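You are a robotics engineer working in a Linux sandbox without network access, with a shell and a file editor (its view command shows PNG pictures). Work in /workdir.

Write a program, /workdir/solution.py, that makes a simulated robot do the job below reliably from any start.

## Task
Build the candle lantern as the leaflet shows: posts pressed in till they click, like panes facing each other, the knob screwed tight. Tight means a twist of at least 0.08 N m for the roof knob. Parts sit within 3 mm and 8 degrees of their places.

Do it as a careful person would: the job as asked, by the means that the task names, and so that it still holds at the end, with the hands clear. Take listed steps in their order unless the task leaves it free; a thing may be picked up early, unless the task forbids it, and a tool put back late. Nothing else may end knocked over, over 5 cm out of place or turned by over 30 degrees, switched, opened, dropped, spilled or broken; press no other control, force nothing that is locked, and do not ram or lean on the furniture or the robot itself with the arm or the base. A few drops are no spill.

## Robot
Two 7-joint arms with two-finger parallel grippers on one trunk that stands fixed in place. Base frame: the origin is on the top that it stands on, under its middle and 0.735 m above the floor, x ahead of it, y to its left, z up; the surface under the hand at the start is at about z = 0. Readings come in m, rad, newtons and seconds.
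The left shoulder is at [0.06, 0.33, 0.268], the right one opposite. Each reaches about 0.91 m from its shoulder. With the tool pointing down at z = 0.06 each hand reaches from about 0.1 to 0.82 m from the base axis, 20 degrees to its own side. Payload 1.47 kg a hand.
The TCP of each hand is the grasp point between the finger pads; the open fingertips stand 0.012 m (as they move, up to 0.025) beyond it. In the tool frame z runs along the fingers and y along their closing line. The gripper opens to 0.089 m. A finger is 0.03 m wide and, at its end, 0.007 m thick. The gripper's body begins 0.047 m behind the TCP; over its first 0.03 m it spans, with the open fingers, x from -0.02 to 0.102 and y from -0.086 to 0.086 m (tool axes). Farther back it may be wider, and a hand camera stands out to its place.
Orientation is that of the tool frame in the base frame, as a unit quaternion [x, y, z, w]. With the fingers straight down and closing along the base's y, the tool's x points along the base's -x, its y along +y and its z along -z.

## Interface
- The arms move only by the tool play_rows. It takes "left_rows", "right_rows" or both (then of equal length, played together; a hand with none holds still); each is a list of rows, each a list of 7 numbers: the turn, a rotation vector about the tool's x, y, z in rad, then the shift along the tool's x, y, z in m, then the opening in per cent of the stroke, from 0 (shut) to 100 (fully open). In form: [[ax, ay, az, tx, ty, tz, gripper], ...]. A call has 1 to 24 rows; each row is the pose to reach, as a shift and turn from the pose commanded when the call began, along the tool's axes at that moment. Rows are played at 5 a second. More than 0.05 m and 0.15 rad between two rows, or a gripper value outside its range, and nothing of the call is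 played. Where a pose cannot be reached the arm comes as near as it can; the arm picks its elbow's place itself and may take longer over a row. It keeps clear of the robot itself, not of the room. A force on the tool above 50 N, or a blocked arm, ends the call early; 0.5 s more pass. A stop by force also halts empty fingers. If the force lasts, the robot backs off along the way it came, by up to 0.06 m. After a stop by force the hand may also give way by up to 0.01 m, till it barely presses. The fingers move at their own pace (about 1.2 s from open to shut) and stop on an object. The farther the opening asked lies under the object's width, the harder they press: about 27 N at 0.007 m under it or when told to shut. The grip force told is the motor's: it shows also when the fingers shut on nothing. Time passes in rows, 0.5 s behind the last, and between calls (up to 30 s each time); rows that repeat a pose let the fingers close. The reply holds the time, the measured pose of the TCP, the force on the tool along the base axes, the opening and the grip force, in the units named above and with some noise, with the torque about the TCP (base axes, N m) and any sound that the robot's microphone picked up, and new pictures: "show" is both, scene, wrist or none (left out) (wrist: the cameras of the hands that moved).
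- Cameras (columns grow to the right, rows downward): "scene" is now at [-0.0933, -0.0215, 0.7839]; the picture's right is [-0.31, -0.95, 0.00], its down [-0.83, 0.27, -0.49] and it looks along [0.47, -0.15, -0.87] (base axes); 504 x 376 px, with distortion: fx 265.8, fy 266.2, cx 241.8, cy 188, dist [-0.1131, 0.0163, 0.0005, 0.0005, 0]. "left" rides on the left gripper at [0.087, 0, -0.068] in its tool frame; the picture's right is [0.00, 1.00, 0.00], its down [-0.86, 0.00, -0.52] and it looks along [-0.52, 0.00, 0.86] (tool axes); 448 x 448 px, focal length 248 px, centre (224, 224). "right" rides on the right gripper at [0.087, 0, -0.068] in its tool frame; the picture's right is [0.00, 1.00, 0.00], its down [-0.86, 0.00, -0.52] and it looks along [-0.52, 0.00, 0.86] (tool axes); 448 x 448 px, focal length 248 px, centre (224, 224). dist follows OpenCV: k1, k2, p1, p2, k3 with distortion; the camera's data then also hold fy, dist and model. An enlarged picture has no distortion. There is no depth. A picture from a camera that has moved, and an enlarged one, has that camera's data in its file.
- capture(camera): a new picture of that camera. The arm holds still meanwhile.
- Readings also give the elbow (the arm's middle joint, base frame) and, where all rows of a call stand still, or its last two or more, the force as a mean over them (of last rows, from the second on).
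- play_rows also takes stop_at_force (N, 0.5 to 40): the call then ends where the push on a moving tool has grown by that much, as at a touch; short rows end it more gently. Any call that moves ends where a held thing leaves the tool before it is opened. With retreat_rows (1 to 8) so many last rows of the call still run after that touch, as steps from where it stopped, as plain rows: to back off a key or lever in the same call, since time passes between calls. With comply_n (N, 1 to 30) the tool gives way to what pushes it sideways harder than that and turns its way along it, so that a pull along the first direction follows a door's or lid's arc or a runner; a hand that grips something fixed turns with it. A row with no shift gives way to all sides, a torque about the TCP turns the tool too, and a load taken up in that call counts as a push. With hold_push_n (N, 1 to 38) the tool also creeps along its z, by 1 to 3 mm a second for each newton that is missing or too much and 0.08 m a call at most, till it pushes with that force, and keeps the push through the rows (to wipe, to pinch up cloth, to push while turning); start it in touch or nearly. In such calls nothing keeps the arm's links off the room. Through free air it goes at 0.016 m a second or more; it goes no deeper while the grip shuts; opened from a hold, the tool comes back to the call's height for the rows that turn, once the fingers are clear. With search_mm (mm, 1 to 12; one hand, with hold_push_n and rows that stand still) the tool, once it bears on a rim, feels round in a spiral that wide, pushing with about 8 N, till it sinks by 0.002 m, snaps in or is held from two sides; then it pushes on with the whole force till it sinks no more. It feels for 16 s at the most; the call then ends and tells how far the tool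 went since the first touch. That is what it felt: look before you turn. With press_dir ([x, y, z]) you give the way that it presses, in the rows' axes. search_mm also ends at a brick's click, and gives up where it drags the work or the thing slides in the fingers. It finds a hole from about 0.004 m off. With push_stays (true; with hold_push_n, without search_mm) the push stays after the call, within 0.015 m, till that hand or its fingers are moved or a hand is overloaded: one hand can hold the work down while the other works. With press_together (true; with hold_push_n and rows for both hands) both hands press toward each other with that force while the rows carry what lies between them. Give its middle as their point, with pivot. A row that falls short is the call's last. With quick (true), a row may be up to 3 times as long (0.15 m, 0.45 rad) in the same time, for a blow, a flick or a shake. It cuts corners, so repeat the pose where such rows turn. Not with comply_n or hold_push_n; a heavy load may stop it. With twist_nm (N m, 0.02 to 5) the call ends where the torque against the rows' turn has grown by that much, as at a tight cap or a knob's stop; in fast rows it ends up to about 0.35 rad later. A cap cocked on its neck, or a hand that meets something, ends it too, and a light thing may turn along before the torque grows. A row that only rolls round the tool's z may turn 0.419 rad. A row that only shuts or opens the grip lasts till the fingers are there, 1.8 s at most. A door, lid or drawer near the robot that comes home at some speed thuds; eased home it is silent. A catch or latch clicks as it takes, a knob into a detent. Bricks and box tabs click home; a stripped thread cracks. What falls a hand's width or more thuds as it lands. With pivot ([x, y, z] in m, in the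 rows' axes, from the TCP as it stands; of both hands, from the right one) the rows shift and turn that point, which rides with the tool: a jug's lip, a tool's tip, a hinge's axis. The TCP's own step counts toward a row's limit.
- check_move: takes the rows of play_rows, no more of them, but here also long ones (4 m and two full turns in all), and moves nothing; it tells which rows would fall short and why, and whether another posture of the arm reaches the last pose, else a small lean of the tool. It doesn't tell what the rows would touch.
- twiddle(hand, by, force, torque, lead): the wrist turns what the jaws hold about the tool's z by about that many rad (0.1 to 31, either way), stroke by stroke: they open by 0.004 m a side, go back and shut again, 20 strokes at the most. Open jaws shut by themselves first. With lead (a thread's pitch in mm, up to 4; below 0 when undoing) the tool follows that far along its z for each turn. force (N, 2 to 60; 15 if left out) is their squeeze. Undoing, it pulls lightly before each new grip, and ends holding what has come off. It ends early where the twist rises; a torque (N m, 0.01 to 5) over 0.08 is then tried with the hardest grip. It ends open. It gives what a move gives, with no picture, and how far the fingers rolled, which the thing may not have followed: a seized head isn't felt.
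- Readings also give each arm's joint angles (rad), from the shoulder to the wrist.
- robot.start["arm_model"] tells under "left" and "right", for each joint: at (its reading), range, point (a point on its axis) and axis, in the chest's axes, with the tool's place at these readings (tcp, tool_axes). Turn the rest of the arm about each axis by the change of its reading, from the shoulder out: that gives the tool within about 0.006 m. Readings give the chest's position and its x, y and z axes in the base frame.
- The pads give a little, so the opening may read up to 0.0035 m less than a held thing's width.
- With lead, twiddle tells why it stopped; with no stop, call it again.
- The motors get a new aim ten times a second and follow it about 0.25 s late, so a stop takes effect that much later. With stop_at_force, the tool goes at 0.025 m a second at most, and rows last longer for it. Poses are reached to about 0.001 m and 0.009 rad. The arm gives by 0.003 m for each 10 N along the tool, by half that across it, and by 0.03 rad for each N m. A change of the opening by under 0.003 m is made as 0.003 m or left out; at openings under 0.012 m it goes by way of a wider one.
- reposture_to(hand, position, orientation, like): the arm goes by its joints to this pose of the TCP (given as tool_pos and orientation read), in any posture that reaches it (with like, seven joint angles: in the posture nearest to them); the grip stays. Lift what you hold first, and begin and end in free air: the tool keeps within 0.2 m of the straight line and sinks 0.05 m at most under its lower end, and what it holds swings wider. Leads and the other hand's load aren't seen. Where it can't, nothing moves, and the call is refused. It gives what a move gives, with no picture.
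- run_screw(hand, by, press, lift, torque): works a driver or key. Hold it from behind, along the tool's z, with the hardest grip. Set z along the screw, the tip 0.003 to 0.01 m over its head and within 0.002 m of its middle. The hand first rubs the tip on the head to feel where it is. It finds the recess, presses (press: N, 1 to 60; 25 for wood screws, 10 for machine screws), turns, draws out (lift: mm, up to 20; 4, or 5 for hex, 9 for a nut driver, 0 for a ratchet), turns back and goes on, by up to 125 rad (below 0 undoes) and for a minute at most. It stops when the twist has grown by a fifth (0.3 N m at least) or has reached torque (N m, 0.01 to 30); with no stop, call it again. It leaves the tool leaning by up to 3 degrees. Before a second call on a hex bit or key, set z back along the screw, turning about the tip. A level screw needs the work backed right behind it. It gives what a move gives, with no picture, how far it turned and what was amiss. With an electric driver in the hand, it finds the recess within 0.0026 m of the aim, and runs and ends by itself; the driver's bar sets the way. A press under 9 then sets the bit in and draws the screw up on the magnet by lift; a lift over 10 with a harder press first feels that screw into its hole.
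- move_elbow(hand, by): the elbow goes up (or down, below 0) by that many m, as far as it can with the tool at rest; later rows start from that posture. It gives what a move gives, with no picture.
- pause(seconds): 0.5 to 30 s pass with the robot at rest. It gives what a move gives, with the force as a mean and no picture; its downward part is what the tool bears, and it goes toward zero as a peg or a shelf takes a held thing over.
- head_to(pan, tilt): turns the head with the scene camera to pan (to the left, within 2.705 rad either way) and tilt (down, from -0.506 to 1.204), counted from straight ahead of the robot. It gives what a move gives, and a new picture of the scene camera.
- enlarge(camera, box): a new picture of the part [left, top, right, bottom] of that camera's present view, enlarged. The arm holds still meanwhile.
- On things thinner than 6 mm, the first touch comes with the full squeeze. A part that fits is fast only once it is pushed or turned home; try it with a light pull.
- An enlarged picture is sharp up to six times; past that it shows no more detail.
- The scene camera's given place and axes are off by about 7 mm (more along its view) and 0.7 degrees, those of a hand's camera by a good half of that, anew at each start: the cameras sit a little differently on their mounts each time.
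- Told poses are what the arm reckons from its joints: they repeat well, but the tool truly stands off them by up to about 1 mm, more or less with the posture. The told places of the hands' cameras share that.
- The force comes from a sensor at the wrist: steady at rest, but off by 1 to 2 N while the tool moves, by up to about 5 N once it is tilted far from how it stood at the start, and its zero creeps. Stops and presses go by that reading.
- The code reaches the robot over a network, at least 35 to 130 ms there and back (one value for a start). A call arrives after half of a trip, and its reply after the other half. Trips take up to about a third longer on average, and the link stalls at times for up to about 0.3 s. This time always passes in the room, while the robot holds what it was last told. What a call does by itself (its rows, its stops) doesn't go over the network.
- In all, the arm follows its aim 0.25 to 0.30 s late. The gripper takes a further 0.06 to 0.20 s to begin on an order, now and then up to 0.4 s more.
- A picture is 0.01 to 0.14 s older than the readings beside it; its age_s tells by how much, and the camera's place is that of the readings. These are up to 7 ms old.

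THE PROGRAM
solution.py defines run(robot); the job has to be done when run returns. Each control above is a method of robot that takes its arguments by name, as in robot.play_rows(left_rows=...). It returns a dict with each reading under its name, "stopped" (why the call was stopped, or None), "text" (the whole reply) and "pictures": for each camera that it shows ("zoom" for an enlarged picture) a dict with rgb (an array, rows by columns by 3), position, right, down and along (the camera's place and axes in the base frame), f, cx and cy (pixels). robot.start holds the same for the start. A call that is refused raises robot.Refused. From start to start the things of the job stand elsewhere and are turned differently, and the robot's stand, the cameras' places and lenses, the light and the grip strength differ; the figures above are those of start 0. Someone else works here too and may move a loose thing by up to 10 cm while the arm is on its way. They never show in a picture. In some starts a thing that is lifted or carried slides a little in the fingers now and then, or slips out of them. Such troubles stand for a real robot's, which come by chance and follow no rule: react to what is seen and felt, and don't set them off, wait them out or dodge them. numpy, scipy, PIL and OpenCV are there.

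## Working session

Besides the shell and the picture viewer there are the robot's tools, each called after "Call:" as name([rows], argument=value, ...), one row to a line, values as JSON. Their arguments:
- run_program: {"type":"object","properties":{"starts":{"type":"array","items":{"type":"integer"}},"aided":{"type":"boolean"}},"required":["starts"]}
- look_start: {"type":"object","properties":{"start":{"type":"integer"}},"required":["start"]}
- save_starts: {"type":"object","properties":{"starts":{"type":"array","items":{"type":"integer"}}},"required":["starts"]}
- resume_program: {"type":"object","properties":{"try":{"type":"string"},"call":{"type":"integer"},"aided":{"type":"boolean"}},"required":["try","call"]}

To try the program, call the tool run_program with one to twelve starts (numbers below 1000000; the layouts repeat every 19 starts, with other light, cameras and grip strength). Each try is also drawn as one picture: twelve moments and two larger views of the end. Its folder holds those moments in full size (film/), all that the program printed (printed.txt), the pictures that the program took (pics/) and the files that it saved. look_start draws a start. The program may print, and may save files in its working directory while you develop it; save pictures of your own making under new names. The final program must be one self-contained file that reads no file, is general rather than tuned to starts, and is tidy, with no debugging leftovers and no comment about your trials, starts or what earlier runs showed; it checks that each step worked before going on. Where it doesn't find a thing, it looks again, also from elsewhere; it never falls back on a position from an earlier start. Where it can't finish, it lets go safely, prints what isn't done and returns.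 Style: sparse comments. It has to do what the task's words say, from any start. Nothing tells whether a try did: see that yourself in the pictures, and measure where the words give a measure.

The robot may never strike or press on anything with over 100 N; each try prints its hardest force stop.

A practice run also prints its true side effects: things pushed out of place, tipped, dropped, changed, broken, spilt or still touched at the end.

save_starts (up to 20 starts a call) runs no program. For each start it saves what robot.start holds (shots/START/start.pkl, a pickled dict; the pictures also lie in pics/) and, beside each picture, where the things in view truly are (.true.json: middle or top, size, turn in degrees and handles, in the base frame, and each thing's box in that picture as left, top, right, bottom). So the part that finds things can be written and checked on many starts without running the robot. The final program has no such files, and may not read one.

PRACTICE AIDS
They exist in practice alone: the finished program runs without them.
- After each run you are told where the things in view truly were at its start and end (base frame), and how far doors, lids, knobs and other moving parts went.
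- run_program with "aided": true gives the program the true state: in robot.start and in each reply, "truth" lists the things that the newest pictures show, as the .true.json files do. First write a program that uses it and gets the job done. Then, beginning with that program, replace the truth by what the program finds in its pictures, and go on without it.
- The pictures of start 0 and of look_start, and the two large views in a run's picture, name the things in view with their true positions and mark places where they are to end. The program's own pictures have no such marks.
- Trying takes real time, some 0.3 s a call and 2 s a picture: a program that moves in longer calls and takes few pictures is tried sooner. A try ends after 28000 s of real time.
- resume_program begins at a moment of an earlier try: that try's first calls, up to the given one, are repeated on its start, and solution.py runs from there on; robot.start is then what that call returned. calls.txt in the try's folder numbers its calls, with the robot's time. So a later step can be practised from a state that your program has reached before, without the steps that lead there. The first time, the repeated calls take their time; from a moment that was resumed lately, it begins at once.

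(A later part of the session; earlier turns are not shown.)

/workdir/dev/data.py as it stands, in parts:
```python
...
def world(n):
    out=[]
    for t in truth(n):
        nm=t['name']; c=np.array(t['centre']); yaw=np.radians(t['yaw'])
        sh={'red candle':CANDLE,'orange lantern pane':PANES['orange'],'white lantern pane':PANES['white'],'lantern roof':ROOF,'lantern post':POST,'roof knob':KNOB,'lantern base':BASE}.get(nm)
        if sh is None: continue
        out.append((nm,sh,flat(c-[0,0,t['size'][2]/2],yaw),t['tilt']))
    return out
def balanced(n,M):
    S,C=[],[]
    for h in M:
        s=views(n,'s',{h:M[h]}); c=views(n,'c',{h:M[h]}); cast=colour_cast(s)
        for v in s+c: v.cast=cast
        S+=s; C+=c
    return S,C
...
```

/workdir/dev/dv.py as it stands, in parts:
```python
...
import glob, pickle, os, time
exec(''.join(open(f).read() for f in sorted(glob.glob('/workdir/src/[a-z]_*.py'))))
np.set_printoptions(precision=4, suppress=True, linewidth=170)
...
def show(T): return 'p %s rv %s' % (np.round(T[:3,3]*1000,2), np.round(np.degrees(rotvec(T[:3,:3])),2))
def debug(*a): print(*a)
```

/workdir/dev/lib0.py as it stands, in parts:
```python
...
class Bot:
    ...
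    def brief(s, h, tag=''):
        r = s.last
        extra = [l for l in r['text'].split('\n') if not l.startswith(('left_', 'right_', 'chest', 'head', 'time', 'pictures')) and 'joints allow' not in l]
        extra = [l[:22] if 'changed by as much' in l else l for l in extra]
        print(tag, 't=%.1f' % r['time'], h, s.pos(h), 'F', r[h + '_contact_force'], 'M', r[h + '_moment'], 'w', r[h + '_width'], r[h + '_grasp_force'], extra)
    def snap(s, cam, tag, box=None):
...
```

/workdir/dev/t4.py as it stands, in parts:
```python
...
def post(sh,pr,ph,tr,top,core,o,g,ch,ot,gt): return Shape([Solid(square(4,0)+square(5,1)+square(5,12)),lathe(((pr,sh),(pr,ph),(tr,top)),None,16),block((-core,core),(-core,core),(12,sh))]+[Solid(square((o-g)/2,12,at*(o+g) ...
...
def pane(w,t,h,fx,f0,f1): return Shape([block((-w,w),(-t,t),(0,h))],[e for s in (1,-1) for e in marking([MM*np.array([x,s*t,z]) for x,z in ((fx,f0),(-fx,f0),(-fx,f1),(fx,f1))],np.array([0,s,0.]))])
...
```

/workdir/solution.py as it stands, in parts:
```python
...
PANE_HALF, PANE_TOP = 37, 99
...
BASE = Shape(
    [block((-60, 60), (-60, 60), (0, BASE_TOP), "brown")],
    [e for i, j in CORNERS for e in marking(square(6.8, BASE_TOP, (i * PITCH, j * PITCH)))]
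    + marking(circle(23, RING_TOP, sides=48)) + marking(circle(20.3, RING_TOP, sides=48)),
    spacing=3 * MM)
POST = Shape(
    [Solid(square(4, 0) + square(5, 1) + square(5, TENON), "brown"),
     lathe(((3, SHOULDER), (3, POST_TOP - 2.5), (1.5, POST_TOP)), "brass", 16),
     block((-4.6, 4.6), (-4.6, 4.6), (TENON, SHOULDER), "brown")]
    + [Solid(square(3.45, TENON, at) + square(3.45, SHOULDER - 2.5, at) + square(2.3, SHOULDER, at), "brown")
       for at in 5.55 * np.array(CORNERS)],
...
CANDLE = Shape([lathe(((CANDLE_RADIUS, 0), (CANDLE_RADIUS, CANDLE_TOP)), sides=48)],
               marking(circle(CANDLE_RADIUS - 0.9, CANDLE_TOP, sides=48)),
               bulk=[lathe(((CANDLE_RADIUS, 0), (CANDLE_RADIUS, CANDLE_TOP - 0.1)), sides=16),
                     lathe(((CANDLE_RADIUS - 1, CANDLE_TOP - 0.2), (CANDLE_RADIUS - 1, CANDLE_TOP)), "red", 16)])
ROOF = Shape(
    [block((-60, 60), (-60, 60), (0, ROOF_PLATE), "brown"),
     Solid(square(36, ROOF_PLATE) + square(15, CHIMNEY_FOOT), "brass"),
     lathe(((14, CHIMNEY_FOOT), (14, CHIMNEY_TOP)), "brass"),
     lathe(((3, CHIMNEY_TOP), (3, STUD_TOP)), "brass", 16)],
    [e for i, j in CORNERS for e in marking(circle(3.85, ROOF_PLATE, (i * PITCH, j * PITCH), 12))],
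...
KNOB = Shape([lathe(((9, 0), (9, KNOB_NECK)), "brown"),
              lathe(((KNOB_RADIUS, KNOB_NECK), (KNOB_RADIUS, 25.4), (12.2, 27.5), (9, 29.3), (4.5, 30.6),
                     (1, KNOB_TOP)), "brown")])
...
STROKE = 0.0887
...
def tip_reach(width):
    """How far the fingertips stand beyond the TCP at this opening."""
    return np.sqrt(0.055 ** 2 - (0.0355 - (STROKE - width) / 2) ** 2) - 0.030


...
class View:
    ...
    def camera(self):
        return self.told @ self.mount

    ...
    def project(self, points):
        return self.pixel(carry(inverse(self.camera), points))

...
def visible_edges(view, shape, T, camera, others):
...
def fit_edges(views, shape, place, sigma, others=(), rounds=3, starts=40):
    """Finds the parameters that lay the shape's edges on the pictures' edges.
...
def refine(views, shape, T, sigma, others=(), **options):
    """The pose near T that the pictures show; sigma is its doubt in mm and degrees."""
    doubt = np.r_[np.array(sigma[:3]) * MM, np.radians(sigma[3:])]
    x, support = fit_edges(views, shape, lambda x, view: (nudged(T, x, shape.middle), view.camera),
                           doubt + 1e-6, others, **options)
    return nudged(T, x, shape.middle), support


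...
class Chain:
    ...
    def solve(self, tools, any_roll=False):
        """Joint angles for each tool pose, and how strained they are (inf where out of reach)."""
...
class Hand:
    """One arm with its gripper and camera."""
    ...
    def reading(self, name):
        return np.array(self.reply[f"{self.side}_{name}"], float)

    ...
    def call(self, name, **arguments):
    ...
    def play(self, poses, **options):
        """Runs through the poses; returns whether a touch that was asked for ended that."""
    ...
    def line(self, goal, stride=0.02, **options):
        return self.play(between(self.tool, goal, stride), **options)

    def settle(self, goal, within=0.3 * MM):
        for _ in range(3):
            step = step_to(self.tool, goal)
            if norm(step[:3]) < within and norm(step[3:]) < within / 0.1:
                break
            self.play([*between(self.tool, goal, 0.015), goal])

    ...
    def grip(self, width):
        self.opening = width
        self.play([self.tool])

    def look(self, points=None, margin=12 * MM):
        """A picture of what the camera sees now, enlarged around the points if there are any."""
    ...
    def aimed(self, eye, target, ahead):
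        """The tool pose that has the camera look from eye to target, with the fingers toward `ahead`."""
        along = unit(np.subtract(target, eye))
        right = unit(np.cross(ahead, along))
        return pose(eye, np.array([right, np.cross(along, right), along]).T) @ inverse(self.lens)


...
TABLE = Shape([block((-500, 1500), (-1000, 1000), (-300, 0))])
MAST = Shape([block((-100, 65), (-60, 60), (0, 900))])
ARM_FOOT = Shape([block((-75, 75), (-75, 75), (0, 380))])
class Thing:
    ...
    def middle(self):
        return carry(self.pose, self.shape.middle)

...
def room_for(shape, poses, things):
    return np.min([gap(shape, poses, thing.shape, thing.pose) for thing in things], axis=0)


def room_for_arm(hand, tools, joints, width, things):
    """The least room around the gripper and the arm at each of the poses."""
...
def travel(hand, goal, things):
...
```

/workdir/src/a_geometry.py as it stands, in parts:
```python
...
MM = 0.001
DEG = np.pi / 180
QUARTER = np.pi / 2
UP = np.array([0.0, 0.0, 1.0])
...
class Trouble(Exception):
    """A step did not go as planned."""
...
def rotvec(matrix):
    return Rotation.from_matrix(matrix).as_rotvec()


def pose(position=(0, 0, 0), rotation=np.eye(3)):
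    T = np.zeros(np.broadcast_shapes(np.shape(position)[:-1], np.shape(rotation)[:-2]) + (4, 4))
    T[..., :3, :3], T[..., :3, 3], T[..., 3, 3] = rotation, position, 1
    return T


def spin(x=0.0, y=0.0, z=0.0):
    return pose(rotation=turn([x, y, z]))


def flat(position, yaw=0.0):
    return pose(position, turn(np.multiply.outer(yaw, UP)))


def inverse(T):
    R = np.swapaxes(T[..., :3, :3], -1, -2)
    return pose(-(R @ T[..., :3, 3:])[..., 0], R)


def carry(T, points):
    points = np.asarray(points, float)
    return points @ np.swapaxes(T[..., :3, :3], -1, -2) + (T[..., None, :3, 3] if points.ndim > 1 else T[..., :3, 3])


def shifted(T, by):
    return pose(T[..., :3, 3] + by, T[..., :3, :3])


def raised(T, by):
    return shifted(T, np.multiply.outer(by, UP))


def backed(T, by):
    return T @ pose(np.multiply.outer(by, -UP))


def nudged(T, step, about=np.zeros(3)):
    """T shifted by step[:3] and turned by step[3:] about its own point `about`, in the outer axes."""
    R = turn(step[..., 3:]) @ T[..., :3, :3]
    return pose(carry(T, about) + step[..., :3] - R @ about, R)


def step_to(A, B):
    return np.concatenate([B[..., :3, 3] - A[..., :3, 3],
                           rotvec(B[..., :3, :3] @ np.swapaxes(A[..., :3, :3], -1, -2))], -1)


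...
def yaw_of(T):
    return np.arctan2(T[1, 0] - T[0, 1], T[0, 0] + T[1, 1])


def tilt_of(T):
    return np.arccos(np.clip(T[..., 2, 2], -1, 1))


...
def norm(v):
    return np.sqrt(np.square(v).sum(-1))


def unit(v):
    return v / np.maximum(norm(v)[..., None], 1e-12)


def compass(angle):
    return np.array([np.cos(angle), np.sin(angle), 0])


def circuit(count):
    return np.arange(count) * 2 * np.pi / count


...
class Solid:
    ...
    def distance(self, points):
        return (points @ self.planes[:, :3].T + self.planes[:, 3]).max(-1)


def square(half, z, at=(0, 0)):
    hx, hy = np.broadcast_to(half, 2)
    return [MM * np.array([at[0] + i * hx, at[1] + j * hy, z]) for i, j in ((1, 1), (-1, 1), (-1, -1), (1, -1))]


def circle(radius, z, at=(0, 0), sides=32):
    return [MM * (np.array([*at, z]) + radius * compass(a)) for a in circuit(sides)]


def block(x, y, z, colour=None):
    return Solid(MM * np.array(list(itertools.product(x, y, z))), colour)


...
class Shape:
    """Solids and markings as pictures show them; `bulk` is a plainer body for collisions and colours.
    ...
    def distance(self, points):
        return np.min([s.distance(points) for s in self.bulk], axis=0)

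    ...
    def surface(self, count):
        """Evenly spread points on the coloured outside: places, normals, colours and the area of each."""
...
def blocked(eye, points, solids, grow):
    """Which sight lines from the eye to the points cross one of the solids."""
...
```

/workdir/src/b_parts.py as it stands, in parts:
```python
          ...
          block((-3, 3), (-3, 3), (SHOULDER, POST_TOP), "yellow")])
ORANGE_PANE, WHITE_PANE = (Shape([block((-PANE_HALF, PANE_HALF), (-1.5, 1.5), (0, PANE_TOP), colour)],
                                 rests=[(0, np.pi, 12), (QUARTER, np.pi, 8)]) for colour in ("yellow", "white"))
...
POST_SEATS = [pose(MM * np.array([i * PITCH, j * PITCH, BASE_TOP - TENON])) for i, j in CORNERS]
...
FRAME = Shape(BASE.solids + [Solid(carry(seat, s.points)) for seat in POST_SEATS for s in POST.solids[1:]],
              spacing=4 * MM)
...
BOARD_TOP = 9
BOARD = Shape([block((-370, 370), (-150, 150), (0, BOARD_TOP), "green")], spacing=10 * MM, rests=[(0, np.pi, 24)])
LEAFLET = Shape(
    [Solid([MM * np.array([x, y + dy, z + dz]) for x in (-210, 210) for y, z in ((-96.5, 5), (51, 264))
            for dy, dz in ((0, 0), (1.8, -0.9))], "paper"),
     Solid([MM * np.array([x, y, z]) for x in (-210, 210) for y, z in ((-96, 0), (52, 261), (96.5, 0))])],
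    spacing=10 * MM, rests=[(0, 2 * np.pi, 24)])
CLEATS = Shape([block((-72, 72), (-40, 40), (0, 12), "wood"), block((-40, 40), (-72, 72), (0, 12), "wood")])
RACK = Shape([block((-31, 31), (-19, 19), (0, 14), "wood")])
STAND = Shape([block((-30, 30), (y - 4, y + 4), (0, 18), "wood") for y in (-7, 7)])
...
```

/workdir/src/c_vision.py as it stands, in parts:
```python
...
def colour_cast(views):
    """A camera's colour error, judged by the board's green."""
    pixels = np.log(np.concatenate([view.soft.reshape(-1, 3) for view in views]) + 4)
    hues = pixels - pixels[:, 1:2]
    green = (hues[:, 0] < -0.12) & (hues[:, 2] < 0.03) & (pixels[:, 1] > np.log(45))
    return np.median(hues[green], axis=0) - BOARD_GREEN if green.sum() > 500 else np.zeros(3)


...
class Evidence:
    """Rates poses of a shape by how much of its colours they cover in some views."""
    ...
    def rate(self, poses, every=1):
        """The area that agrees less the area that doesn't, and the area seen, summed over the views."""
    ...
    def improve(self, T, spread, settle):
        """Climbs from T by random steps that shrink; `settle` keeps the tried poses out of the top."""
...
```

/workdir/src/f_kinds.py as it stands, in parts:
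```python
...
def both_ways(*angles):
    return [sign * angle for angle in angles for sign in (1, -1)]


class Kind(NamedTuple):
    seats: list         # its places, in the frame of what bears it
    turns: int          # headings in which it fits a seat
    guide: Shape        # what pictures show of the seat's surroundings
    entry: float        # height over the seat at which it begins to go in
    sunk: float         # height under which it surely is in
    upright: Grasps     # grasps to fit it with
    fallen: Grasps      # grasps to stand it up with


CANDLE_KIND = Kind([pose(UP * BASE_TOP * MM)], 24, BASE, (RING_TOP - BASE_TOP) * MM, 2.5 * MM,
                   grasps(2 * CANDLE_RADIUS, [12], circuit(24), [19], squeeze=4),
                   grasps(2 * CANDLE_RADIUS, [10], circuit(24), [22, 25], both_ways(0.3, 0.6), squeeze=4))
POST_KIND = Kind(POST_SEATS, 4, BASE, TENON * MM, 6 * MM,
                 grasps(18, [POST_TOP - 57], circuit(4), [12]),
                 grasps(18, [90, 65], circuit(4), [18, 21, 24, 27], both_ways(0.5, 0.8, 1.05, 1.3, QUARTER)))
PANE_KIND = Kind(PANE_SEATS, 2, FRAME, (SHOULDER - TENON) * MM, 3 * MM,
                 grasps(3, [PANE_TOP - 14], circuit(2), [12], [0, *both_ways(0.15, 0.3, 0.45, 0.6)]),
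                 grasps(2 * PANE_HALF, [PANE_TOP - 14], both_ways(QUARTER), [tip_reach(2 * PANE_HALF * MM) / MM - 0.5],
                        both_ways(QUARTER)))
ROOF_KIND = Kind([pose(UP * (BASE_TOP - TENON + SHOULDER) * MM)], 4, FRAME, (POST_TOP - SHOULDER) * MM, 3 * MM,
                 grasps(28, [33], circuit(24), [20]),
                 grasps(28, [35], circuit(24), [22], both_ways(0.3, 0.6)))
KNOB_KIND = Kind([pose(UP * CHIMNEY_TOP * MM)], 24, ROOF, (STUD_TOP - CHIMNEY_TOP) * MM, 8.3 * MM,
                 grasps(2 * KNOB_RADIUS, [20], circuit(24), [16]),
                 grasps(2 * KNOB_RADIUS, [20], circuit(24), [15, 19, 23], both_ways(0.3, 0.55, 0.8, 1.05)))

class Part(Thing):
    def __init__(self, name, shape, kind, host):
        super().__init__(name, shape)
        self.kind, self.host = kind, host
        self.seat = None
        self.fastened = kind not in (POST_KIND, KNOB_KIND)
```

```bash
cd /workdir && python3 - <<'E'
s=open('src/f_kinds.py').read()
s=s.replace('''    fallen: Grasps      # grasps to stand it up with
''','''    fallen: Grasps      # grasps to stand it up with
    fastening: str = ""
''')
s=s.replace("both_ways(0.5, 0.8, 1.05, 1.3, QUARTER)))","both_ways(0.5, 0.8, 1.05, 1.3, QUARTER)),\n                 \"press\")")
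s=s.replace("both_ways(0.3, 0.55, 0.8, 1.05)))","both_ways(0.3, 0.55, 0.8, 1.05)),\n                 \"screw\")")
s=s.replace("self.fastened = kind not in (POST_KIND, KNOB_KIND)","self.fastened = not kind.fastening")
open('src/f_kinds.py','w').write(s)
E
cat > src/g_scene.py <<'E'
# ---------------------------------------------------------------- the scene

class Scene:
    """What is known of the things on the table."""

    def __init__(self, hands):
        self.table = Thing("table", TABLE, pose())
        self.board, self.leaflet, self.base = Thing("board", BOARD), Thing("leaflet", LEAFLET), Thing("base", BASE)
        self.candle = Part("candle", CANDLE, CANDLE_KIND, self.base)
        self.posts = [Part("post", POST, POST_KIND, self.base) for _ in POST_SEATS]
        self.panes = [Part(name, shape, PANE_KIND, self.base)
                      for name, shape in (("orange pane", ORANGE_PANE), ("white pane", WHITE_PANE)) for _ in range(2)]
        self.roof = Part("roof", ROOF, ROOF_KIND, self.base)
        self.knob = Part("knob", KNOB, KNOB_KIND, self.roof)
        self.parts = [self.candle, *self.posts, *self.panes, self.roof, self.knob]
        self.fixtures = [Thing("mast", MAST, pose())]
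        self.fixtures += [Thing("arm", ARM_FOOT, pose(hand.chain.shoulder * [1, 1, 0])) for hand in hands]

    def obstacles(self, *without):
        things = [self.table, self.board, self.leaflet, self.base, *self.parts, *self.fixtures]
        return [thing for thing in things if thing.pose is not None and thing not in without]

    def sights(self, *without):
        """The shapes that can hide something in a picture, with their poses."""
        return [(thing.shape, thing.pose) for thing in self.obstacles(self.table, self.board, *without)
                if not thing.lost]

    def note_holders(self):
        """Adds the cleats, the rack and the stands, which are where the parts in them stand."""
        holders = [(CLEATS, self.base.pose, yaw_of(self.base.pose))]
        holders += [(RACK, post.pose, yaw_of(self.board.pose)) for post in self.posts if not post.lost]
        holders += [(STAND, pane.pose, yaw_of(pane.pose)) for pane in self.panes if not pane.lost]
        for shape, place, yaw in holders:
            if tilt_of(place) < 10 * DEG:
                self.fixtures.append(Thing("holder", shape, flat([*place[:2, 3], BOARD_TOP * MM], yaw)))

    def move_host(self, host, place):
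        host.pose = place
        for part in self.parts:
            if part.host is host and part.seat is not None:
                self.move_host(part, place @ part.seat)

    def free_seats(self, part):
        """The poses in its host's frame that are open to the part."""
        seats = part.kind.seats
        for other in self.parts:
            if other.kind is part.kind and other.seat is not None:
                seats = [seat for seat in seats if norm((seat - other.seat)[:3, 3]) > MM]
                if part in self.panes:
                    alike = other.shape is part.shape
                    seats = [seat for seat in seats if (norm((seat + other.seat)[:2, 3]) < MM) == alike]
        return np.array([seat @ spin(z=angle) for seat in seats for angle in circuit(part.kind.turns)])

    def seat_under(self, part):
        """The free seat that the part is in, or None."""
        seats = self.free_seats(part)
        here = inverse(part.host.pose) @ part.pose
        if part in self.panes and here[2, 2] < 0:
            here = here @ pose(PANE_TOP * MM * UP) @ spin(y=np.pi)
        off = norm(carry(seats, part.shape.middle) - carry(here, part.shape.middle))
        turned = norm(step_to(seats, here)[:, 3:]) if part.kind.turns < 24 else np.full(len(seats), tilt_of(here))
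        k = np.argmin(off + 0.02 * turned)
        debug('   seat', part.name, 'off %.1f turned %.1f' % (off[k] / MM, turned[k] / DEG))
        return seats[k] if off[k] < 2.5 * MM and turned[k] < 6 * DEG else None

    def free_spots(self, part):
        """Clear places on the board, near the part."""
        half = BOARD.points.max(0) - part.shape.radius - 0.015
        spots = carry(self.board.pose, [(x, y, BOARD_TOP * MM) for x in np.linspace(-half[0], half[0], 24)
                                        for y in np.linspace(-half[1], half[1], 9)])
        room = np.min([thing.shape.distance(carry(inverse(thing.pose), spots + 5 * MM * UP))
                       for thing in self.obstacles(part, self.table, self.board)], axis=0) - part.shape.radius
        merit = np.where(room > 0.015, np.minimum(room, 0.07) - 0.1 * norm(spots - self.base.middle), -np.inf)
        chosen = []
        while len(chosen) < 4 and np.isfinite(merit.max()):
            chosen.append(spots[merit.argmax()])
            merit[norm(spots - chosen[-1]) < 0.1] = -np.inf
        return chosen

    def ground(self, points):
        if self.board.lost:
            return np.zeros(points.shape[:-1])
        over = np.abs(carry(inverse(self.board.pose), points)[..., :2]) < BOARD.points.max(0)[:2]
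        return BOARD_TOP * MM * over.all(-1)

    def settled(self, thing, poses, slack=0.0):
        """The poses lifted or lowered till they are no more than `slack` above the board or the table."""
        points = carry(poses, thing.shape.skin)
        room = (points[..., 2] - (0 if thing in (self.board, self.leaflet) else self.ground(points))).min(-1)
        return raised(poses, np.clip(room, 0, slack) - room)

    def guesses(self, thing, evidence, area, slack):
        """A few unlike poses within the area that the colours suggest."""
        shape = thing.shape
        stride = np.clip(np.ptp(shape.points[:, 0]) / 6, 5 * MM, 30 * MM)
        spots = np.array([(x, y, z) for x in np.arange(*area[:, 0], stride) for y in np.arange(*area[:, 1], stride)
                          for z in np.arange(0, slack + MM, 0.02)])
        poses = []
        for rest in shape.rests:
            origin = -carry(rest, shape.middle) * [1, 1, 0] - UP * carry(rest, shape.points)[:, 2].min()
            tried = raised(shifted(rest, spots + origin), self.ground(spots))
            poses += list(tried[np.argsort(-evidence.rate(tried, 13)[0])[:60]])
        poses = np.array(poses)
        gains, middles = evidence.rate(poses)[0], carry(poses, shape.middle)
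        chosen, least = [], max(0, gains.max() / 2)
        while len(chosen) < 4 and gains.max() > least:
            k = gains.argmax()
            chosen.append(poses[k])
            alike = poses[:, :3, 2] @ poses[k, :3, 2] > 0.6
            gains[alike & (norm(middles - middles[k]) < 0.7 * shape.radius)] = 0
        return chosen

    def find(self, thing, views, area=WORK_AREA, slack=0.0, hints=(), least_support=0.15):
        """Looks for the thing in the views; returns whether it is there."""
        shape, others = thing.shape, self.sights(thing)
        evidence = Evidence(views, shape, others)
        loose = thing in self.parts
        reach = np.clip(shape.radius / 5, 4 * MM, 20 * MM)
        spread = np.array([reach, reach, 3 * MM * loose, 0.2 * loose, 0.2 * loose, 0.2])
        doubt = [max(2, shape.radius / MM / 12)] * 2 + [2 * loose, 4 * loose, 4 * loose, 4]
        guesses = [evidence.improve(T, spread, lambda poses: self.settled(thing, poses, slack))
                   for T in self.guesses(thing, evidence, area, slack)]
        best = (0, None)
        for T in [*hints, *guesses]:
            T, support = refine(views, shape, T, doubt, others)
            gain, seen = np.ravel(evidence.rate(T[None]))
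            merit = support ** 2 * (gain + 0.2 * shape.radius ** 2)
            debug('     find', thing.name, show(T), 'gain %.0f ratio %.2f support %.2f' % (gain * 1e6, gain / (seen + 1e-9), support), level=2)
            if gain >= 0.05 * seen and support > least_support and merit > best[0]:
                best = merit, T, support
        if best[1] is not None:
            thing.pose, thing.lost = best[1], False
            debug('   found', thing.name, show(thing.pose), 'support %.2f' % best[2], versus(thing))
        sketch('find_' + thing.name, views, [(shape, best[1])], others)
        return best[1] is not None


E
cat > src/h_plans.py <<'E'
# ---------------------------------------------------------------- plans

LEAST_ROOM = 0.4 * MM
LIFT = 25 * MM
CHANGE_OF_HANDS = 1.0


class Plan(NamedTuple):
    cost: float
    hand: Hand
    grasp: np.ndarray   # the tool in the part's frame
    width: float
    squeeze: float
    opening: float
    host: Thing
    place: np.ndarray   # where the part goes, in the host's frame
    final: bool


def run_up(part, grasp, width):
    """How far behind the grasp the fingertips are clear of the part."""
    nearest = carry(inverse(grasp), part.shape.points)[..., 2].min(-1)
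    return np.clip(tip_reach(width) - nearest + 0.02, 0.045, 0.09)


def effort(hand, stops, widths, things):
    """What it costs to have the hand at all of the stops (stop, option, 4, 4); inf where it can't be."""
    joints, strain = zip(*[hand.chain.solve(tools) for tools in stops])
    cost = np.mean(strain, axis=0) + 0.08 * norm(joints[0] - hand.reading("joint angles"))
    for tools, angles in zip(stops, joints):
        able = np.flatnonzero(np.isfinite(cost))
        if len(able):
            room = room_for_arm(hand, tools[able], angles[able], widths, things)
            cost[able] += np.where(room > LEAST_ROOM, np.square(np.maximum(0, 1.5 - room / 0.01)), np.inf)
    return cost


def best_plan(scene, hand, part, family, margin, host, places, rise, final):
    things = scene.obstacles(part)
    opening = min(family.width + 2 * margin, STROKE - 6 * MM)
    back = run_up(part, family.tools, family.width)
    picks = part.pose @ family.tools
    costs = family.costs + effort(hand, [picks, backed(picks, back / 2), backed(picks, back), raised(picks, LIFT)],
                                  [family.width, opening], things)
    g, p = (index.ravel() for index in np.meshgrid(np.argsort(costs)[:40], np.arange(len(places))))
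    g, p = g[np.isfinite(costs[g])], p[np.isfinite(costs[g])]
    if len(g) == 0:
        return None
    drops = host.pose @ places[p] @ family.tools[g]
    joints, strain = hand.chain.solve(drops)
    rough = costs[g] + strain + 0.08 * norm(joints - hand.chain.solve(picks)[0][g])
    rough += 0.5 * norm(drops[:, :2, 3] - hand.chain.shoulder[:2]) * (-1 if part in scene.posts else 0)
    order = np.argsort(rough)[:np.isfinite(rough).sum()][:480]
    for first in range(0, len(order), 60):
        k = order[first:first + 60]
        total = rough[k] + effort(hand, [drops[k], backed(drops[k], back[g[k]]), raised(drops[k], rise)],
                                  [family.width, min(opening, family.width + 12 * MM)], things)
        if np.isfinite(total.min()):
            best = k[total.argmin()]
            return Plan(total.min() + CHANGE_OF_HANDS * hand.parked, hand, family.tools[g[best]], family.width,
                        family.squeeze, opening, host, places[p[best]], final)
    return None


def choose_plan(scene, hands, part):
    """A way to the part's seat; failing that, to a place from which there will be one."""
    kind, seats = part.kind, scene.free_seats(part)

    def ways():
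        yield kind.upright, part.host, seats, kind.entry + HOVER, True
        spots = scene.free_spots(part)
        if part in scene.posts:
            yield kind.fallen, part.host, seats, kind.entry + HOVER, False
        elif part in scene.panes:
            yield kind.fallen, part.host, raised(seats, 0.045), kind.entry + HOVER - 0.045, False
        else:
            yield kind.fallen, scene.table, [flat(spot, a) for spot in spots for a in circuit(8)], HOVER, False
        attitude = shifted(part.pose, -part.middle)
        places = scene.settled(part, np.array([flat(spot, a) @ attitude for spot in spots for a in circuit(6)]))
        for family in (kind.upright, kind.fallen):
            yield family, scene.table, places, HOVER, False

    for family, host, places, rise, final in ways():
        for margin in (10 * MM, 4 * MM):
            plans = [best_plan(scene, hand, part, family, margin, host, np.array(places), rise, final)
                     for hand in hands]
            debug('   plans', margin, [plan and round(plan.cost, 2) for plan in plans], level=2)
            if any(plans):
                return min(filter(None, plans), key=lambda plan: plan.cost)
    raise Trouble(f"no hand can get at the {part.name}")


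def vantage(scene, hand, part, distance, earlier):
    """The cost and the tool pose of a good view of the part, unlike the earlier ones."""
    ways = np.array([np.cos(tilt) * UP + np.sin(tilt) * compass(a) for tilt in (0.3, 0.55, 0.8) for a in circuit(10)])
    places, normals, _, _ = part.shape.surface(60)
    places, normals = carry(part.pose, places), normals @ part.pose[:3, :3].T
    shown = []
    for way in ways:
        eye = part.middle + distance * way
        hidden = np.any([blocked(carry(inverse(place), eye), carry(inverse(place), places), shape.bulk, -MM)
                         for shape, place in scene.sights(part)], axis=0)
        shown.append(np.maximum(0, normals @ way)[~hidden].sum())
    costs = 2.5 * (1 - np.array(shown) / max(*shown, 1e-9))
    for view in earlier:
        costs += 12 * np.maximum(0, ways @ unit(view.camera[:3, 3] - part.middle) - 0.65)
    way, ahead, reach = (grid.ravel() for grid in np.meshgrid(range(len(ways)), circuit(8), (1, 1.3)))
    tools = hand.aimed(part.middle + (distance * reach)[:, None] * ways[way], part.middle, compass(ahead).T)
    joints, strain = hand.chain.solve(tools)
    costs = costs[way] + strain + 2 * (reach - 1) + 0.25 * norm(joints - hand.reading("joint angles")) * (not hand.parked)
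    costs += tilt_of(tools @ spin(y=np.pi)) ** 2 + CHANGE_OF_HANDS * hand.parked
    order = np.argsort(costs)[:np.isfinite(costs).sum()]
    for first in range(0, len(order), 30):
        k = order[first:first + 30]
        clear = k[room_for_arm(hand, tools[k], joints[k], [STROKE], scene.obstacles()) > 0.025]
        if len(clear):
            return costs[clear[0]], tools[clear[0]]
    return np.inf, None


E
sed -i 's/^LIFT = 25 \* MM/LIFT = 25 * MM\nHOVER = 15 * MM/' src/h_plans.py
sed -i 's/    return np.array(\[np.cos(angle), np.sin(angle), 0\])/    return np.array([np.cos(angle), np.sin(angle), 0 * angle])/' src/a_geometry.py
cat > src/i_job.py <<'E'
# ---------------------------------------------------------------- the job

SIDE_STIFFNESS, PUSH_STIFFNESS, TURN_GIVE = 6700, 2200, 0.03
UNSEEN = Thing("things not yet seen", Shape([block((100, 900), (-380, 380), (0, 135))]), pose())


class Builder:
    def __init__(self, robot):
        self.hands = [Hand(robot, side) for side in ("left", "right")]
        self.scene = Scene(self.hands)
        self.unseen = [UNSEEN]
        self.plan, self.origin = None, None

    # -------- moving

    def go(self, hand, tool):
        for other in self.hands:
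            if other is not hand:
                self.park(other)
        hand.parked = False
        travel(hand, tool, self.scene.obstacles(hand.holding) + self.unseen)

    def park(self, hand):
        if not hand.parked:
            side = hand.outward
            travel(hand, pose((0.38, side * 0.53, 0.34)) @ spin(z=side * 1.7) @ spin(y=np.pi),
                   self.scene.obstacles(hand.holding) + self.unseen)
            hand.parked = True

    def picture_from(self, hand, tool, points=None, margin=12 * MM):
        hand.opening = STROKE
        self.go(hand, tool)
        hand.rest()
        return hand.look(points, margin)

    # -------- looking

    def overview(self, height):
        views = []
        for hand in sorted(self.hands, key=lambda hand: hand.parked):
            side = hand.outward
            own = [self.picture_from(hand, hand.aimed((x, side * y, height), (tx, side * ty, 0), compass(side * a)))
                   for x, y, tx, ty, a in ((0.27, 0.18, 0.3, 0.03, 0.8), (0.5, 0.2, 0.62, 0.03, 0.8),
                                           (0.4, -0.05, 0.46, 0.12, 0.6))]
            hand.cast[:] = colour_cast(own)
            views += own
        return views

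    def survey(self):
        """Finds the things and corrects both cameras' mounts by the base."""
        scene = self.scene
        for hand in self.hands:
            hand.line(raised(hand.tool, 0.36 - hand.tool[2, 3]), 0.04)
        large, views = [scene.board, scene.leaflet, scene.roof, scene.base], []
        for height in (0.45, 0.5, 0.42):
            views += self.overview(height)
            if all([scene.find(thing, views) for thing in large]):
                break
        if scene.board.lost or scene.base.lost:
            raise Trouble("the base on its board was not found")
        if scene.leaflet.lost:
            self.unseen = [Thing(UNSEEN.name, UNSEEN.shape, pose())]
        for hand in sorted(self.hands, key=lambda hand: hand.parked):
            self.calibrate(hand)
        for thing in [*large[:3], *scene.posts, *scene.panes, scene.candle, scene.knob]:
            scene.find(thing, views)
        scene.note_holders()
        self.unseen = []

    def calibrate(self, hand):
        base, views = self.scene.base, []
        for extra in (0, 0.6):
            for angle, tilt in ((0.1, 0.55), (1.6, 0.3), (3.1, 0.2), (4.4, 0.55), (3.0, 0.6)):
                ahead = compass(hand.outward * (angle + extra))
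                eye = base.middle + (0.285 + extra / 20) * (np.cos(tilt) * UP - np.sin(tilt) * ahead)
                try:
                    views.append(self.picture_from(hand, hand.aimed(eye, base.middle, ahead), base.points))
                except Trouble as trouble:
                    print(f"One view left out: {trouble}.")
            if len(views) >= 4:
                hand.mount[:] = np.eye(4)
                place, support = calibrate(views, hand.mount, base.pose, self.scene.sights(base))
                debug('calibrated', hand.side, show(place), show(hand.mount), round(support, 2))
                if support > 0.42:
                    base.pose = place
                    return
        if len(views) < 4 or support < 0.3:
            raise Trouble(f"the {hand.side} camera does not show the base clearly")

    def inspect(self, part, distance, count, zoom):
        views = []
        for _ in range(count):
            options = [(*vantage(self.scene, hand, part, distance, views), hand) for hand in self.hands]
            cost, tool, hand = min(options, key=lambda option: option[0])
            if tool is None:
                raise Trouble(f"there is no view of the {part.name}")
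            views.append(self.picture_from(hand, tool, part.points if zoom else None, 20 * MM))
        return views

    def locate(self, part):
        """Sets the part's pose by close views, searching ever more widely if it is not where it was."""
        scene = self.scene

        def around(reach):
            return (part.middle[:2] + [[-reach], [reach]]).clip(*WORK_AREA)

        def seats():
            places = part.host.pose @ scene.free_seats(part)[::part.kind.turns]
            return [T for T in places if norm((T - part.pose)[:2, 3]) < 0.04]

        def close_by():
            views = self.inspect(part, 0.16 + part.shape.radius, 2, zoom=True)
            return scene.find(part, views, around(0.025), 0.025, [part.pose, *seats()], least_support=0.3)

        def near_by():
            return scene.find(part, self.inspect(part, 0.3, 3, zoom=False), around(0.2), 0.025, seats())

        if part.pose is not None and (not part.lost and close_by() or near_by() and close_by()):
            return
        part.lost = True
        if not (scene.find(part, self.overview(0.4), slack=0.025) and close_by()):
            part.lost = True
            raise Trouble(f"the {part.name} was not found")

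    def confirm(self, hand, part, doubt):
        """Checks by one picture that the part is where it is thought to be, and takes its pose from that."""
        view, others = hand.look(part.points), self.scene.sights(part)
        place, support = refine([view], part.shape, part.pose, doubt, others)
        moved = norm(carry(place, part.shape.points) - part.points).max()
        debug('   confirm', part.name, 'moved %.1f support %.2f' % (moved / MM, support), show(place))
        sketch('confirm_' + part.name, [view], [(part.shape, place)], others)
        if support < 0.25 or moved > 6 * MM:
            raise Trouble(f"the {part.name} is not where it was")
        part.pose = place

    def sight_in(self, hand, part, plan):
        """Measures, in the same pictures, how the part sits in the hand and where its seat is."""
        scene, host, guide = self.scene, plan.host, part.kind.guide
        tool, target = hand.tool, host.pose @ plan.place
        part.pose = tool @ hand.held
        rim = carry(raised(target, part.kind.entry), part.shape.points[part.shape.points[:, 2] < MM])
        views = [hand.look(np.r_[part.points, rim], 25 * MM)]
        if part in scene.posts + scene.panes:
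            near = carry(part.pose, part.shape.points[part.shape.points[:, 2] < MM])
            k = norm(near - views[0].camera[:3, 3]).argmin()
            views.append(hand.look(np.array([near[k], rim[k]]), 20 * MM))
        pads = carry(inverse(hand.held), (0, 0, 0.012))
        sigma = np.array([1.5 * MM, 0.3 * MM, 2 * MM, 0.5 * DEG, (1 if plan.final else 3) * DEG, 0.5 * DEG])
        for scale in (1, 3):
            step, support = fit_edges(views, part.shape, lambda x, view: (tool @ nudged(hand.held, x, pads), view.camera),
                                      sigma * scale)
            if support > 0.35:
                break
        debug('   in hand', part.name, np.round(step / ([MM] * 3 + [DEG] * 3), 2), 'support %.2f' % support)
        if support > 0.2:
            hand.held = nudged(hand.held, step, pads)
            part.pose = tool @ hand.held
        others = []
        if host is not scene.table:
            others = scene.sights(host, *(scene.posts if guide is FRAME else []))
            place, support = refine(views, guide, host.pose, (1.2, 1.2, 0.4, 0, 0, 0.7), others)
            debug('   guide', np.round(step_to(host.pose, place) / ([MM] * 3 + [DEG] * 3), 2), 'support %.2f' % support, show(place))
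            if support > 0.2:
                scene.move_host(host, place)
        sketch('hand_' + part.name, views, [(part.shape, part.pose), (guide, host.pose)], others[:0])

    # -------- handling

    def take(self, part, plan):
        hand = plan.hand
        back = run_up(part, plan.grasp, plan.width)
        hand.opening = plan.opening
        self.go(hand, backed(part.pose @ plan.grasp, back))
        hand.rest()
        self.confirm(hand, part, (1.5, 1.5, 0.5, 0.5, 0.5, 1))
        tool = part.pose @ plan.grasp
        hand.settle(backed(tool, back), MM)
        if hand.line(backed(tool, 8 * MM), 5 * MM, stop_at_force=6) or hand.line(tool, 2 * MM, stop_at_force=6):
            short = norm(step_to(hand.tool, tool)[:3])
            if short > 3 * MM:
                hand.line(backed(tool, back))
                raise Trouble(f"the fingers met something on their way to the {part.name}")
        debug('   at grasp', np.round(step_to(hand.tool, tool) / ([MM] * 3 + [DEG] * 3), 2), hand.load)
        hand.grip(max(0, plan.width - plan.squeeze))
        debug('   gripped', hand.width, hand.reading('grasp_force'), hand.load)
        if not max(plan.width - 3.5 * MM, hand.opening + 1.2 * MM) < hand.width < plan.width + 2.5 * MM:
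            hand.grip(plan.opening)
            hand.line(backed(tool, back))
            raise Trouble(f"the {part.name} was not between the fingers")
        hand.holding, hand.held = part, inverse(plan.grasp)
        self.plan, self.origin = plan, part.pose
        self.lift_clear(hand)

    def lift_clear(self, hand):
        part = hand.holding
        heights = LIFT * np.arange(1, 6)
        room = room_for(part.shape, raised(hand.tool @ hand.held, heights), self.scene.obstacles(part))
        hand.line(raised(hand.tool, heights[np.argmax(room > 8 * MM)]), 0.01)

    def lower(self, hand, place, entry):
        """Lowers what the hand holds till it touches; returns how high over `place` that was, and the load."""
        goal = place @ inverse(hand.held)
        for height in (entry + 8 * MM, entry + 5 * MM, entry + 3 * MM):
            hand.line(raised(goal, height), 0.01)
            debug('     down', np.round(step_to(hand.tool, raised(goal, height)) / ([MM] * 3 + [DEG] * 3), 2), level=2)
        free = hand.load
        heights = np.r_[np.arange(entry + 2 * MM, entry - 4 * MM, -MM), np.arange(entry - 5 * MM, 4 * MM, -5 * MM)]
        heights = np.r_[heights, np.arange(min(heights[-1] - MM, 3 * MM), -6 * MM, -MM)]
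        hand.play(raised(goal, heights), stop_at_force=4)
        debug('   lowered', np.round(step_to(goal, hand.tool) / ([MM] * 3 + [DEG] * 3), 2), hand.load - free, hand.sounds)
        return hand.tool[2, 3] - goal[2, 3], hand.load - free, free

    def put(self, part, plan):
        hand, kind = plan.hand, part.kind
        entry = 0 if plan.host is self.scene.table else kind.entry + (kind.seats[0] - plan.place)[2, 3]
        aside, hand.sounds = np.zeros(3), ""
        for _ in range(5):
            above = raised(plan.host.pose @ plan.place, entry + HOVER) @ inverse(hand.held)
            if part is self.scene.roof:
                above = raised(above, 0.02) @ pose((-0.075, 0, 0))
            self.go(hand, above)
            hand.rest()
            self.sight_in(hand, part, plan)
            place = shifted(plan.host.pose @ plan.place, aside)
            hand.line(raised(place, entry + HOVER) @ inverse(hand.held))
            height, load, free = self.lower(hand, place, entry)
            if height < kind.sunk or entry == 0:
                break
            lever = np.array([-load[4], load[3], 0]) / max(load[2], 2)
            debug('   BLOCKED', height, lever)
            aside = aside - 0.5 * MM * unit(lever) * (norm(lever) > 0.012)
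            hand.line(raised(hand.tool, entry + HOVER - height), 0.01)
        else:
            raise Trouble(f"the {part.name} does not go in")
        if plan.final and kind.fastening == "press":
            self.press(hand, free)
        if plan.final and kind.fastening == "screw":
            self.screw(hand)
        part.pose = plan.host.pose @ plan.place
        self.let_go(hand, plan, free)
        part.fastened = plan.final or not kind.fastening

    def press(self, hand, free):
        """Pushes straight down in short steps, taking out any side load, till the click."""
        upright = hand.tool
        for _ in range(24):
            load = hand.load - free
            debug('     press', load.round(2), np.round(step_to(upright, hand.tool) / ([MM] * 3 + [DEG] * 3), 2), level=2)
            if "snap" in hand.sounds or "click" in hand.sounds:
                debug('   snapped', load.round(1), hand.sounds)
                return
            if load[2] > 41:
                break
            step = step_to(hand.tool, upright) + np.r_[load[:3] / SIDE_STIFFNESS, load[3:] * TURN_GIVE]
            step[2] = -min(2.2 * MM, (43 - load[2]) / PUSH_STIFFNESS)
            hand.play([nudged(hand.tool, step)])
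        self.ease(hand, free)
        raise Trouble("the post did not click")

    def ease(self, hand, free):
        """Takes the load off the tool."""
        for _ in range(5):
            load = hand.load - free
            if load[2] < 2.5 and norm(load[:2]) < 2.5:
                break
            step = np.r_[load[:2] / SIDE_STIFFNESS, min(load[2] - 1, 12) / PUSH_STIFFNESS * 0.8, load[3:] * TURN_GIVE]
            hand.play([nudged(hand.tool, step)])
            debug('     ease', (hand.load - free).round(2), level=2)

    def screw(self, hand):
        part, hand.holding = hand.holding, None
        start = hand.tool[2, 3]
        for _ in range(6):
            hand.call("twiddle", hand=hand.side, by=12, force=15, torque=0.12, lead=1.0)
            debug('   twiddled', hand.tool[:3, 3], [l for l in hand.reply['text'].splitlines() if l.startswith(('fingers', 'strokes', 'stopped', 'heard'))])
            if "rose to the torque" in hand.reply["text"]:
                return
        raise Trouble(f"the {part.name} did not come tight")

    def let_go(self, hand, plan, free=None):
        part, hand.holding = hand.holding, None
        if part and free is not None:
            self.ease(hand, free)
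        hand.grip(min(plan.opening, plan.width + 12 * MM))
        hand.line(backed(hand.tool, run_up(part or self.scene.knob, plan.grasp, plan.width)), 0.012)

    def fit(self, part):
        """Gets one part into its seat, and starts afresh from what is seen whenever a step goes wrong."""
        scene = self.scene
        for _ in range(8):
            try:
                if not any(hand.holding for hand in self.hands):
                    self.locate(part)
                    part.seat = scene.seat_under(part) if part.fastened else None
                    if part.seat is not None:
                        return
                    plan = choose_plan(scene, self.hands, part)
                    debug('  plan', part.name, plan.hand.side, 'cost %.2f' % plan.cost, 'final' if plan.final else 'STAGE', show(plan.grasp), '->', show(plan.place))
                    self.take(part, plan)
                self.put(part, self.plan)
                if self.plan.final:
                    self.confirm(self.plan.hand, part, (1, 1, 1, 0.7, 0.7, 0.7))
                    part.seat = scene.seat_under(part)
                    if part.seat is not None:
                        return
            except Trouble as trouble:
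                print(f"Trying again: {trouble}.")
                debug('TROUBLE', trouble)
        raise Trouble(f"the {part.name} could not be fitted")

    def build(self):
        self.survey()
        for part in self.scene.parts:
            debug('PART', part.name)
            self.fit(part)
            part.pose = part.host.pose @ part.seat

    def finish(self):
        for hand in self.hands:
            self.park(hand)


def run(robot):
    builder = Builder(robot)
    watch(builder)
    try:
        builder.build()
    except Trouble as trouble:
        print(f"Stopped: {trouble}.")
    try:
        builder.finish()
    except Trouble as trouble:
        print(f"The hands are not parked: {trouble}.")
    missing = [part.name for part in builder.scene.parts if part.seat is None]
    print(f"Not done: {', '.join(missing)}." if missing else "The lantern is built.")
E
cat > dev/layer.py <<'E'


# ---- DEV LAYER
import pickle as _pickle, time as _time
np.set_printoptions(precision=3, suppress=True, linewidth=200)
_B = {}
def watch(builder): _B['b'] = builder; _B['n'] = 0; _B['log'] = open('log.txt', 'w'); _B['t0'] = _time.time(); _B['hook'](builder) if 'hook' in _B else None
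def _now(): return max(float(h.reply['time']) for h in _B['b'].hands) if 'b' in _B else 0
def show(T): return 'p %s rv %s' % (np.round(T[:3, 3] * 1000, 1), np.round(np.degrees(rotvec(T[:3, :3])), 1))
def debug(*a, level=1):
    if 'log' in _B: print('%4d %4d' % (_now(), _time.time() - _B['t0']), *a, file=_B['log'], flush=True)
    elif level <= _B.get('level', 1): print(*a)
_NAMES = {'candle': 'red candle', 'orange pane': 'orange lantern pane', 'white pane': 'white lantern pane', 'roof': 'lantern roof', 'post': 'lantern post', 'knob': 'roof knob', 'base': 'lantern base'}
def versus(thing):
    if 'b' not in _B: return ''
    r = max((h.reply for h in _B['b'].hands), key=lambda r: r['time']); T = r.get('truth') or []
    T = T['things'] if isinstance(T, dict) else T
    c = [t for t in T if t['name'] == _NAMES.get(thing.name)]
    if not c: return ''
    t = min(c, key=lambda t: norm(np.array(t['centre']) - thing.middle))
    return 'TRUE off %s tilt %s' % (np.round((thing.middle - t['centre']) * 1000, 1), t['tilt'])
def sketch(tag, views, items, others):
    if 'b' not in _B or len(views) > 3: return
    ims = []
    for v in views:
        im = (255 * (v.rgb / 255.) ** 0.7).astype(np.uint8).copy()
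        for (shape, T), col in zip(items, ((0, 255, 255), (255, 0, 255))):
            if T is None: continue
            for u in v.project(carry(T, shape.at[visible_edges(v, shape, T, v.camera, list(others) + [i for i in items if i[0] is not shape and i[1] is not None])])):
                cv2.circle(im, tuple(np.round(u * 8).astype(int)), 6, col, -1, cv2.LINE_AA, 3)
        ims.append(im)
    _B['n'] += 1; name = 'k%03d_%s' % (_B['n'], tag.replace(' ', '_'))
    cv2.imwrite(name + '.jpg', np.hstack(ims)[..., ::-1])
    sc = _B['b'].scene
    _pickle.dump(dict(views=[dict(rgb=v.rgb, told=v.told, mount=v.mount.copy(), cast=v.cast.copy(), f=v.f, centre=v.centre, tool=v.covers[0][1], width=[h.width for h in _B['b'].hands if h.mount is v.mount][0]) for v in views],
                      poses=[T for _, T in items], scene=[(t.pose, t.lost, getattr(t, 'seat', None)) for t in [sc.board, sc.leaflet, sc.base, *sc.parts]],
                      hands=[{k: x for k, x in h.reply.items() if k != 'pictures'} for h in _B['b'].hands]), open(name + '.pkl', 'wb'))
    debug('      sketch', name)
E
cat > dev/mk.sh <<'E'
#!/bin/bash
# dev build: sources + dev layer + optional experiment hooks
cd /workdir; cat src/[a-z]_*.py dev/layer.py "$@" > solution.py; python3 -c "import ast;ast.parse(open('/workdir/solution.py').read())"
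E
chmod +x dev/mk.sh; dev/mk.sh
python3 - <<'E'
s=open('/workdir/dev/dv.py').read()
s=s.replace("sorted(glob.glob('/workdir/src/[a-z]_*.py'))","sorted(glob.glob('/workdir/src/[a-z]_*.py'))+['/workdir/dev/layer.py']").replace("def debug(*a): print(*a)\n","")
open('/workdir/dev/dv.py','w').write(s)
s=open('/workdir/dev/data.py').read()
s=s.replace("PANES['orange']","ORANGE_PANE").replace("PANES['white']","WHITE_PANE").replace("brass=","yellow=")
s+='''
class FakeRobot:
    class Refused(Exception): pass
    def __init__(s,n): s.start=pickle.load(open(f'/workdir/shots/{n%19}/start.pkl','rb'))
def surveyed(n):
    f=f'/workdir/dev/sv{n}.pkl'; b=Builder(FakeRobot(n)); sc=b.scene
    L=[sc.board,sc.leaflet,sc.roof,sc.base,*sc.posts,*sc.panes,sc.candle,sc.knob]
    if not os.path.exists(f):
        S,C=balanced(n,pickle.load(open('/workdir/dev/cal2.pkl','rb'))[n])
        for t in L: sc.find(t,S)
        pickle.dump([t.pose for t in L],open(f,'wb'))
    for t,p in zip(L,pickle.load(open(f,'rb'))): t.pose,t.lost=p,p is None
    sc.note_holders(); return b
'''
open('/workdir/dev/data.py','w').write(s)
E
cd dev; cat > t15.py <<'E'
from data import *
import sys
for n in map(int,sys.argv[1:]):
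    b=surveyed(n); sc=b.scene; b.hands[0].parked=True; print('=====',n)
    for part in sc.parts:
        t=time.time(); v=[vantage(sc,h,part,0.16+part.shape.radius,[])[0] for h in b.hands]; t1=time.time()
        try: p=choose_plan(sc,b.hands,part)
        except Trouble as e: print(e); break
        print(part.name,np.round(v,2),p.hand.side,'%.2f'%p.cost,p.final,p.opening,show(p.grasp),'->',show(p.place),'t %.1f %.1f'%(t1-t,time.time()-t1))
        for h in b.hands: h.parked=h is not p.hand
        part.seat=p.place; part.pose=p.host.pose@p.place
E
python3 t15.py 13 | sed -e 's/  */ /g'
```

```text
 found board p [459.99 -20.1 -0. ] rv [0. 0. 0.09] support 0.61 
 found leaflet p [803.47 246.65 0. ] rv [-0. -0. 0.78] support 0.62 
 found roof p [199.96 -80.75 9.06] rv [ 0.24 -0.14 -0.11] support 0.55 
 found base p [460.25 -30.2 9. ] rv [-0. -0. 0.12] support 0.51 
 found post p [279.68 54.89 10.01] rv [0.32 0.22 1.72] support 0.36 
 found post p [219.09 54.89 10.43] rv [ 0.11 0.69 -2.65] support 0.38 
 found post p [339.38 54.73 9.69] rv [0.27 0.17 3.28] support 0.28 
 found post p [159.46 54.17 10.15] rv [0.41 0.13 1.88] support 0.29 
 found orange pane p [620.7 -90.41 9.61] rv [ 1.67 -0.04 -0.3 ] support 0.47 
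 found orange pane p [734.46 37.25 11.93] rv [-0.2 0.8 -0.23] support 0.47 
 found white pane p [621.19 36.26 11.6 ] rv [-0.73 -0.9 0.1 ] support 0.43 
 found white pane p [742.94 -99.26 12.31] rv [-4.21 -5.18 1.13] support 0.36 
 found candle p [287.21 134.14 7.56] rv [-25.5 2.05 12.91] support 0.48 
 found knob p [569.67 227.31 8.56] rv [ 72.13 -17.4 -7.24] support 0.33 
===== 13
candle [1.36 0.45] right 2.84 True 0.057999999999999996 p [ 0. 0. 31.] rv [142.8 109.58 -0. ] -> p [ 0. 0. 20.] rv [ 0. 0. 45.] t 0.2 0.5
post [1.09 0.73] right -0.07 True 0.038000000000000006 p [-0. 0. 75.] rv [ 0. 180. 0.] -> p [-42. 42. 8.] rv [0. 0. 0.] t 0.2 0.4
post [1.33 0.93] right 0.20 True 0.038000000000000006 p [-0. 0. 75.] rv [ 0. 180. 0.] -> p [42. 42. 8.] rv [0. 0. 0.] t 0.2 0.2
post [1.09 0.74] right 0.05 True 0.038000000000000006 p [-0. 0. 75.] rv [ 0. 180. 0.] -> p [ 42. -42. 8.] rv [ -0. -0. -90.] t 0.2 0.4
post [1.09 0.77] right 1.05 False 0.038000000000000006 p [ 8.63 0. 105.8 ] rv [ -0. -151.35 -0. ] -> p [-42. -42. 8.] rv [ -0. -0. -90.] t 0.2 1.4
orange pane [1.61 1.12] right 0.49 True 0.023 p [ 0. -0. 97.] rv [-180. 0. 0.] -> p [42. 0. 20.] rv [ 0. 0. 90.] t 0.2 0.5
orange pane [1.32 1.28] right 2.12 True 0.023 p [-3.55 0. 96.46] rv [ 0. 162.81 0. ] -> p [-42. 0. 20.] rv [ -0. -0. -90.] t 0.2 0.3
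white pane [1.37 0.95] right 0.38 True 0.023 p [-0. 0. 97.] rv [ 0. 180. 0.] -> p [ 0. 42. 20.] rv [ 0. 0. -0.] t 0.2 0.4
white pane [1.63 1.06] right 1.02 True 0.023 p [ 0. -0. 97.] rv [-180. 0. 0.] -> p [ -0. -42. 20.] rv [ 0. 0. -0.] t 0.2 0.3
roof [1.08 0.33] left 5.16 True 0.048 p [-0. 0. 53.] rv [ 0. 180. 0.] -> p [ 0. 0. 120.] rv [0. 0. 0.] t 0.2 0.4
no hand can get at the knob
```

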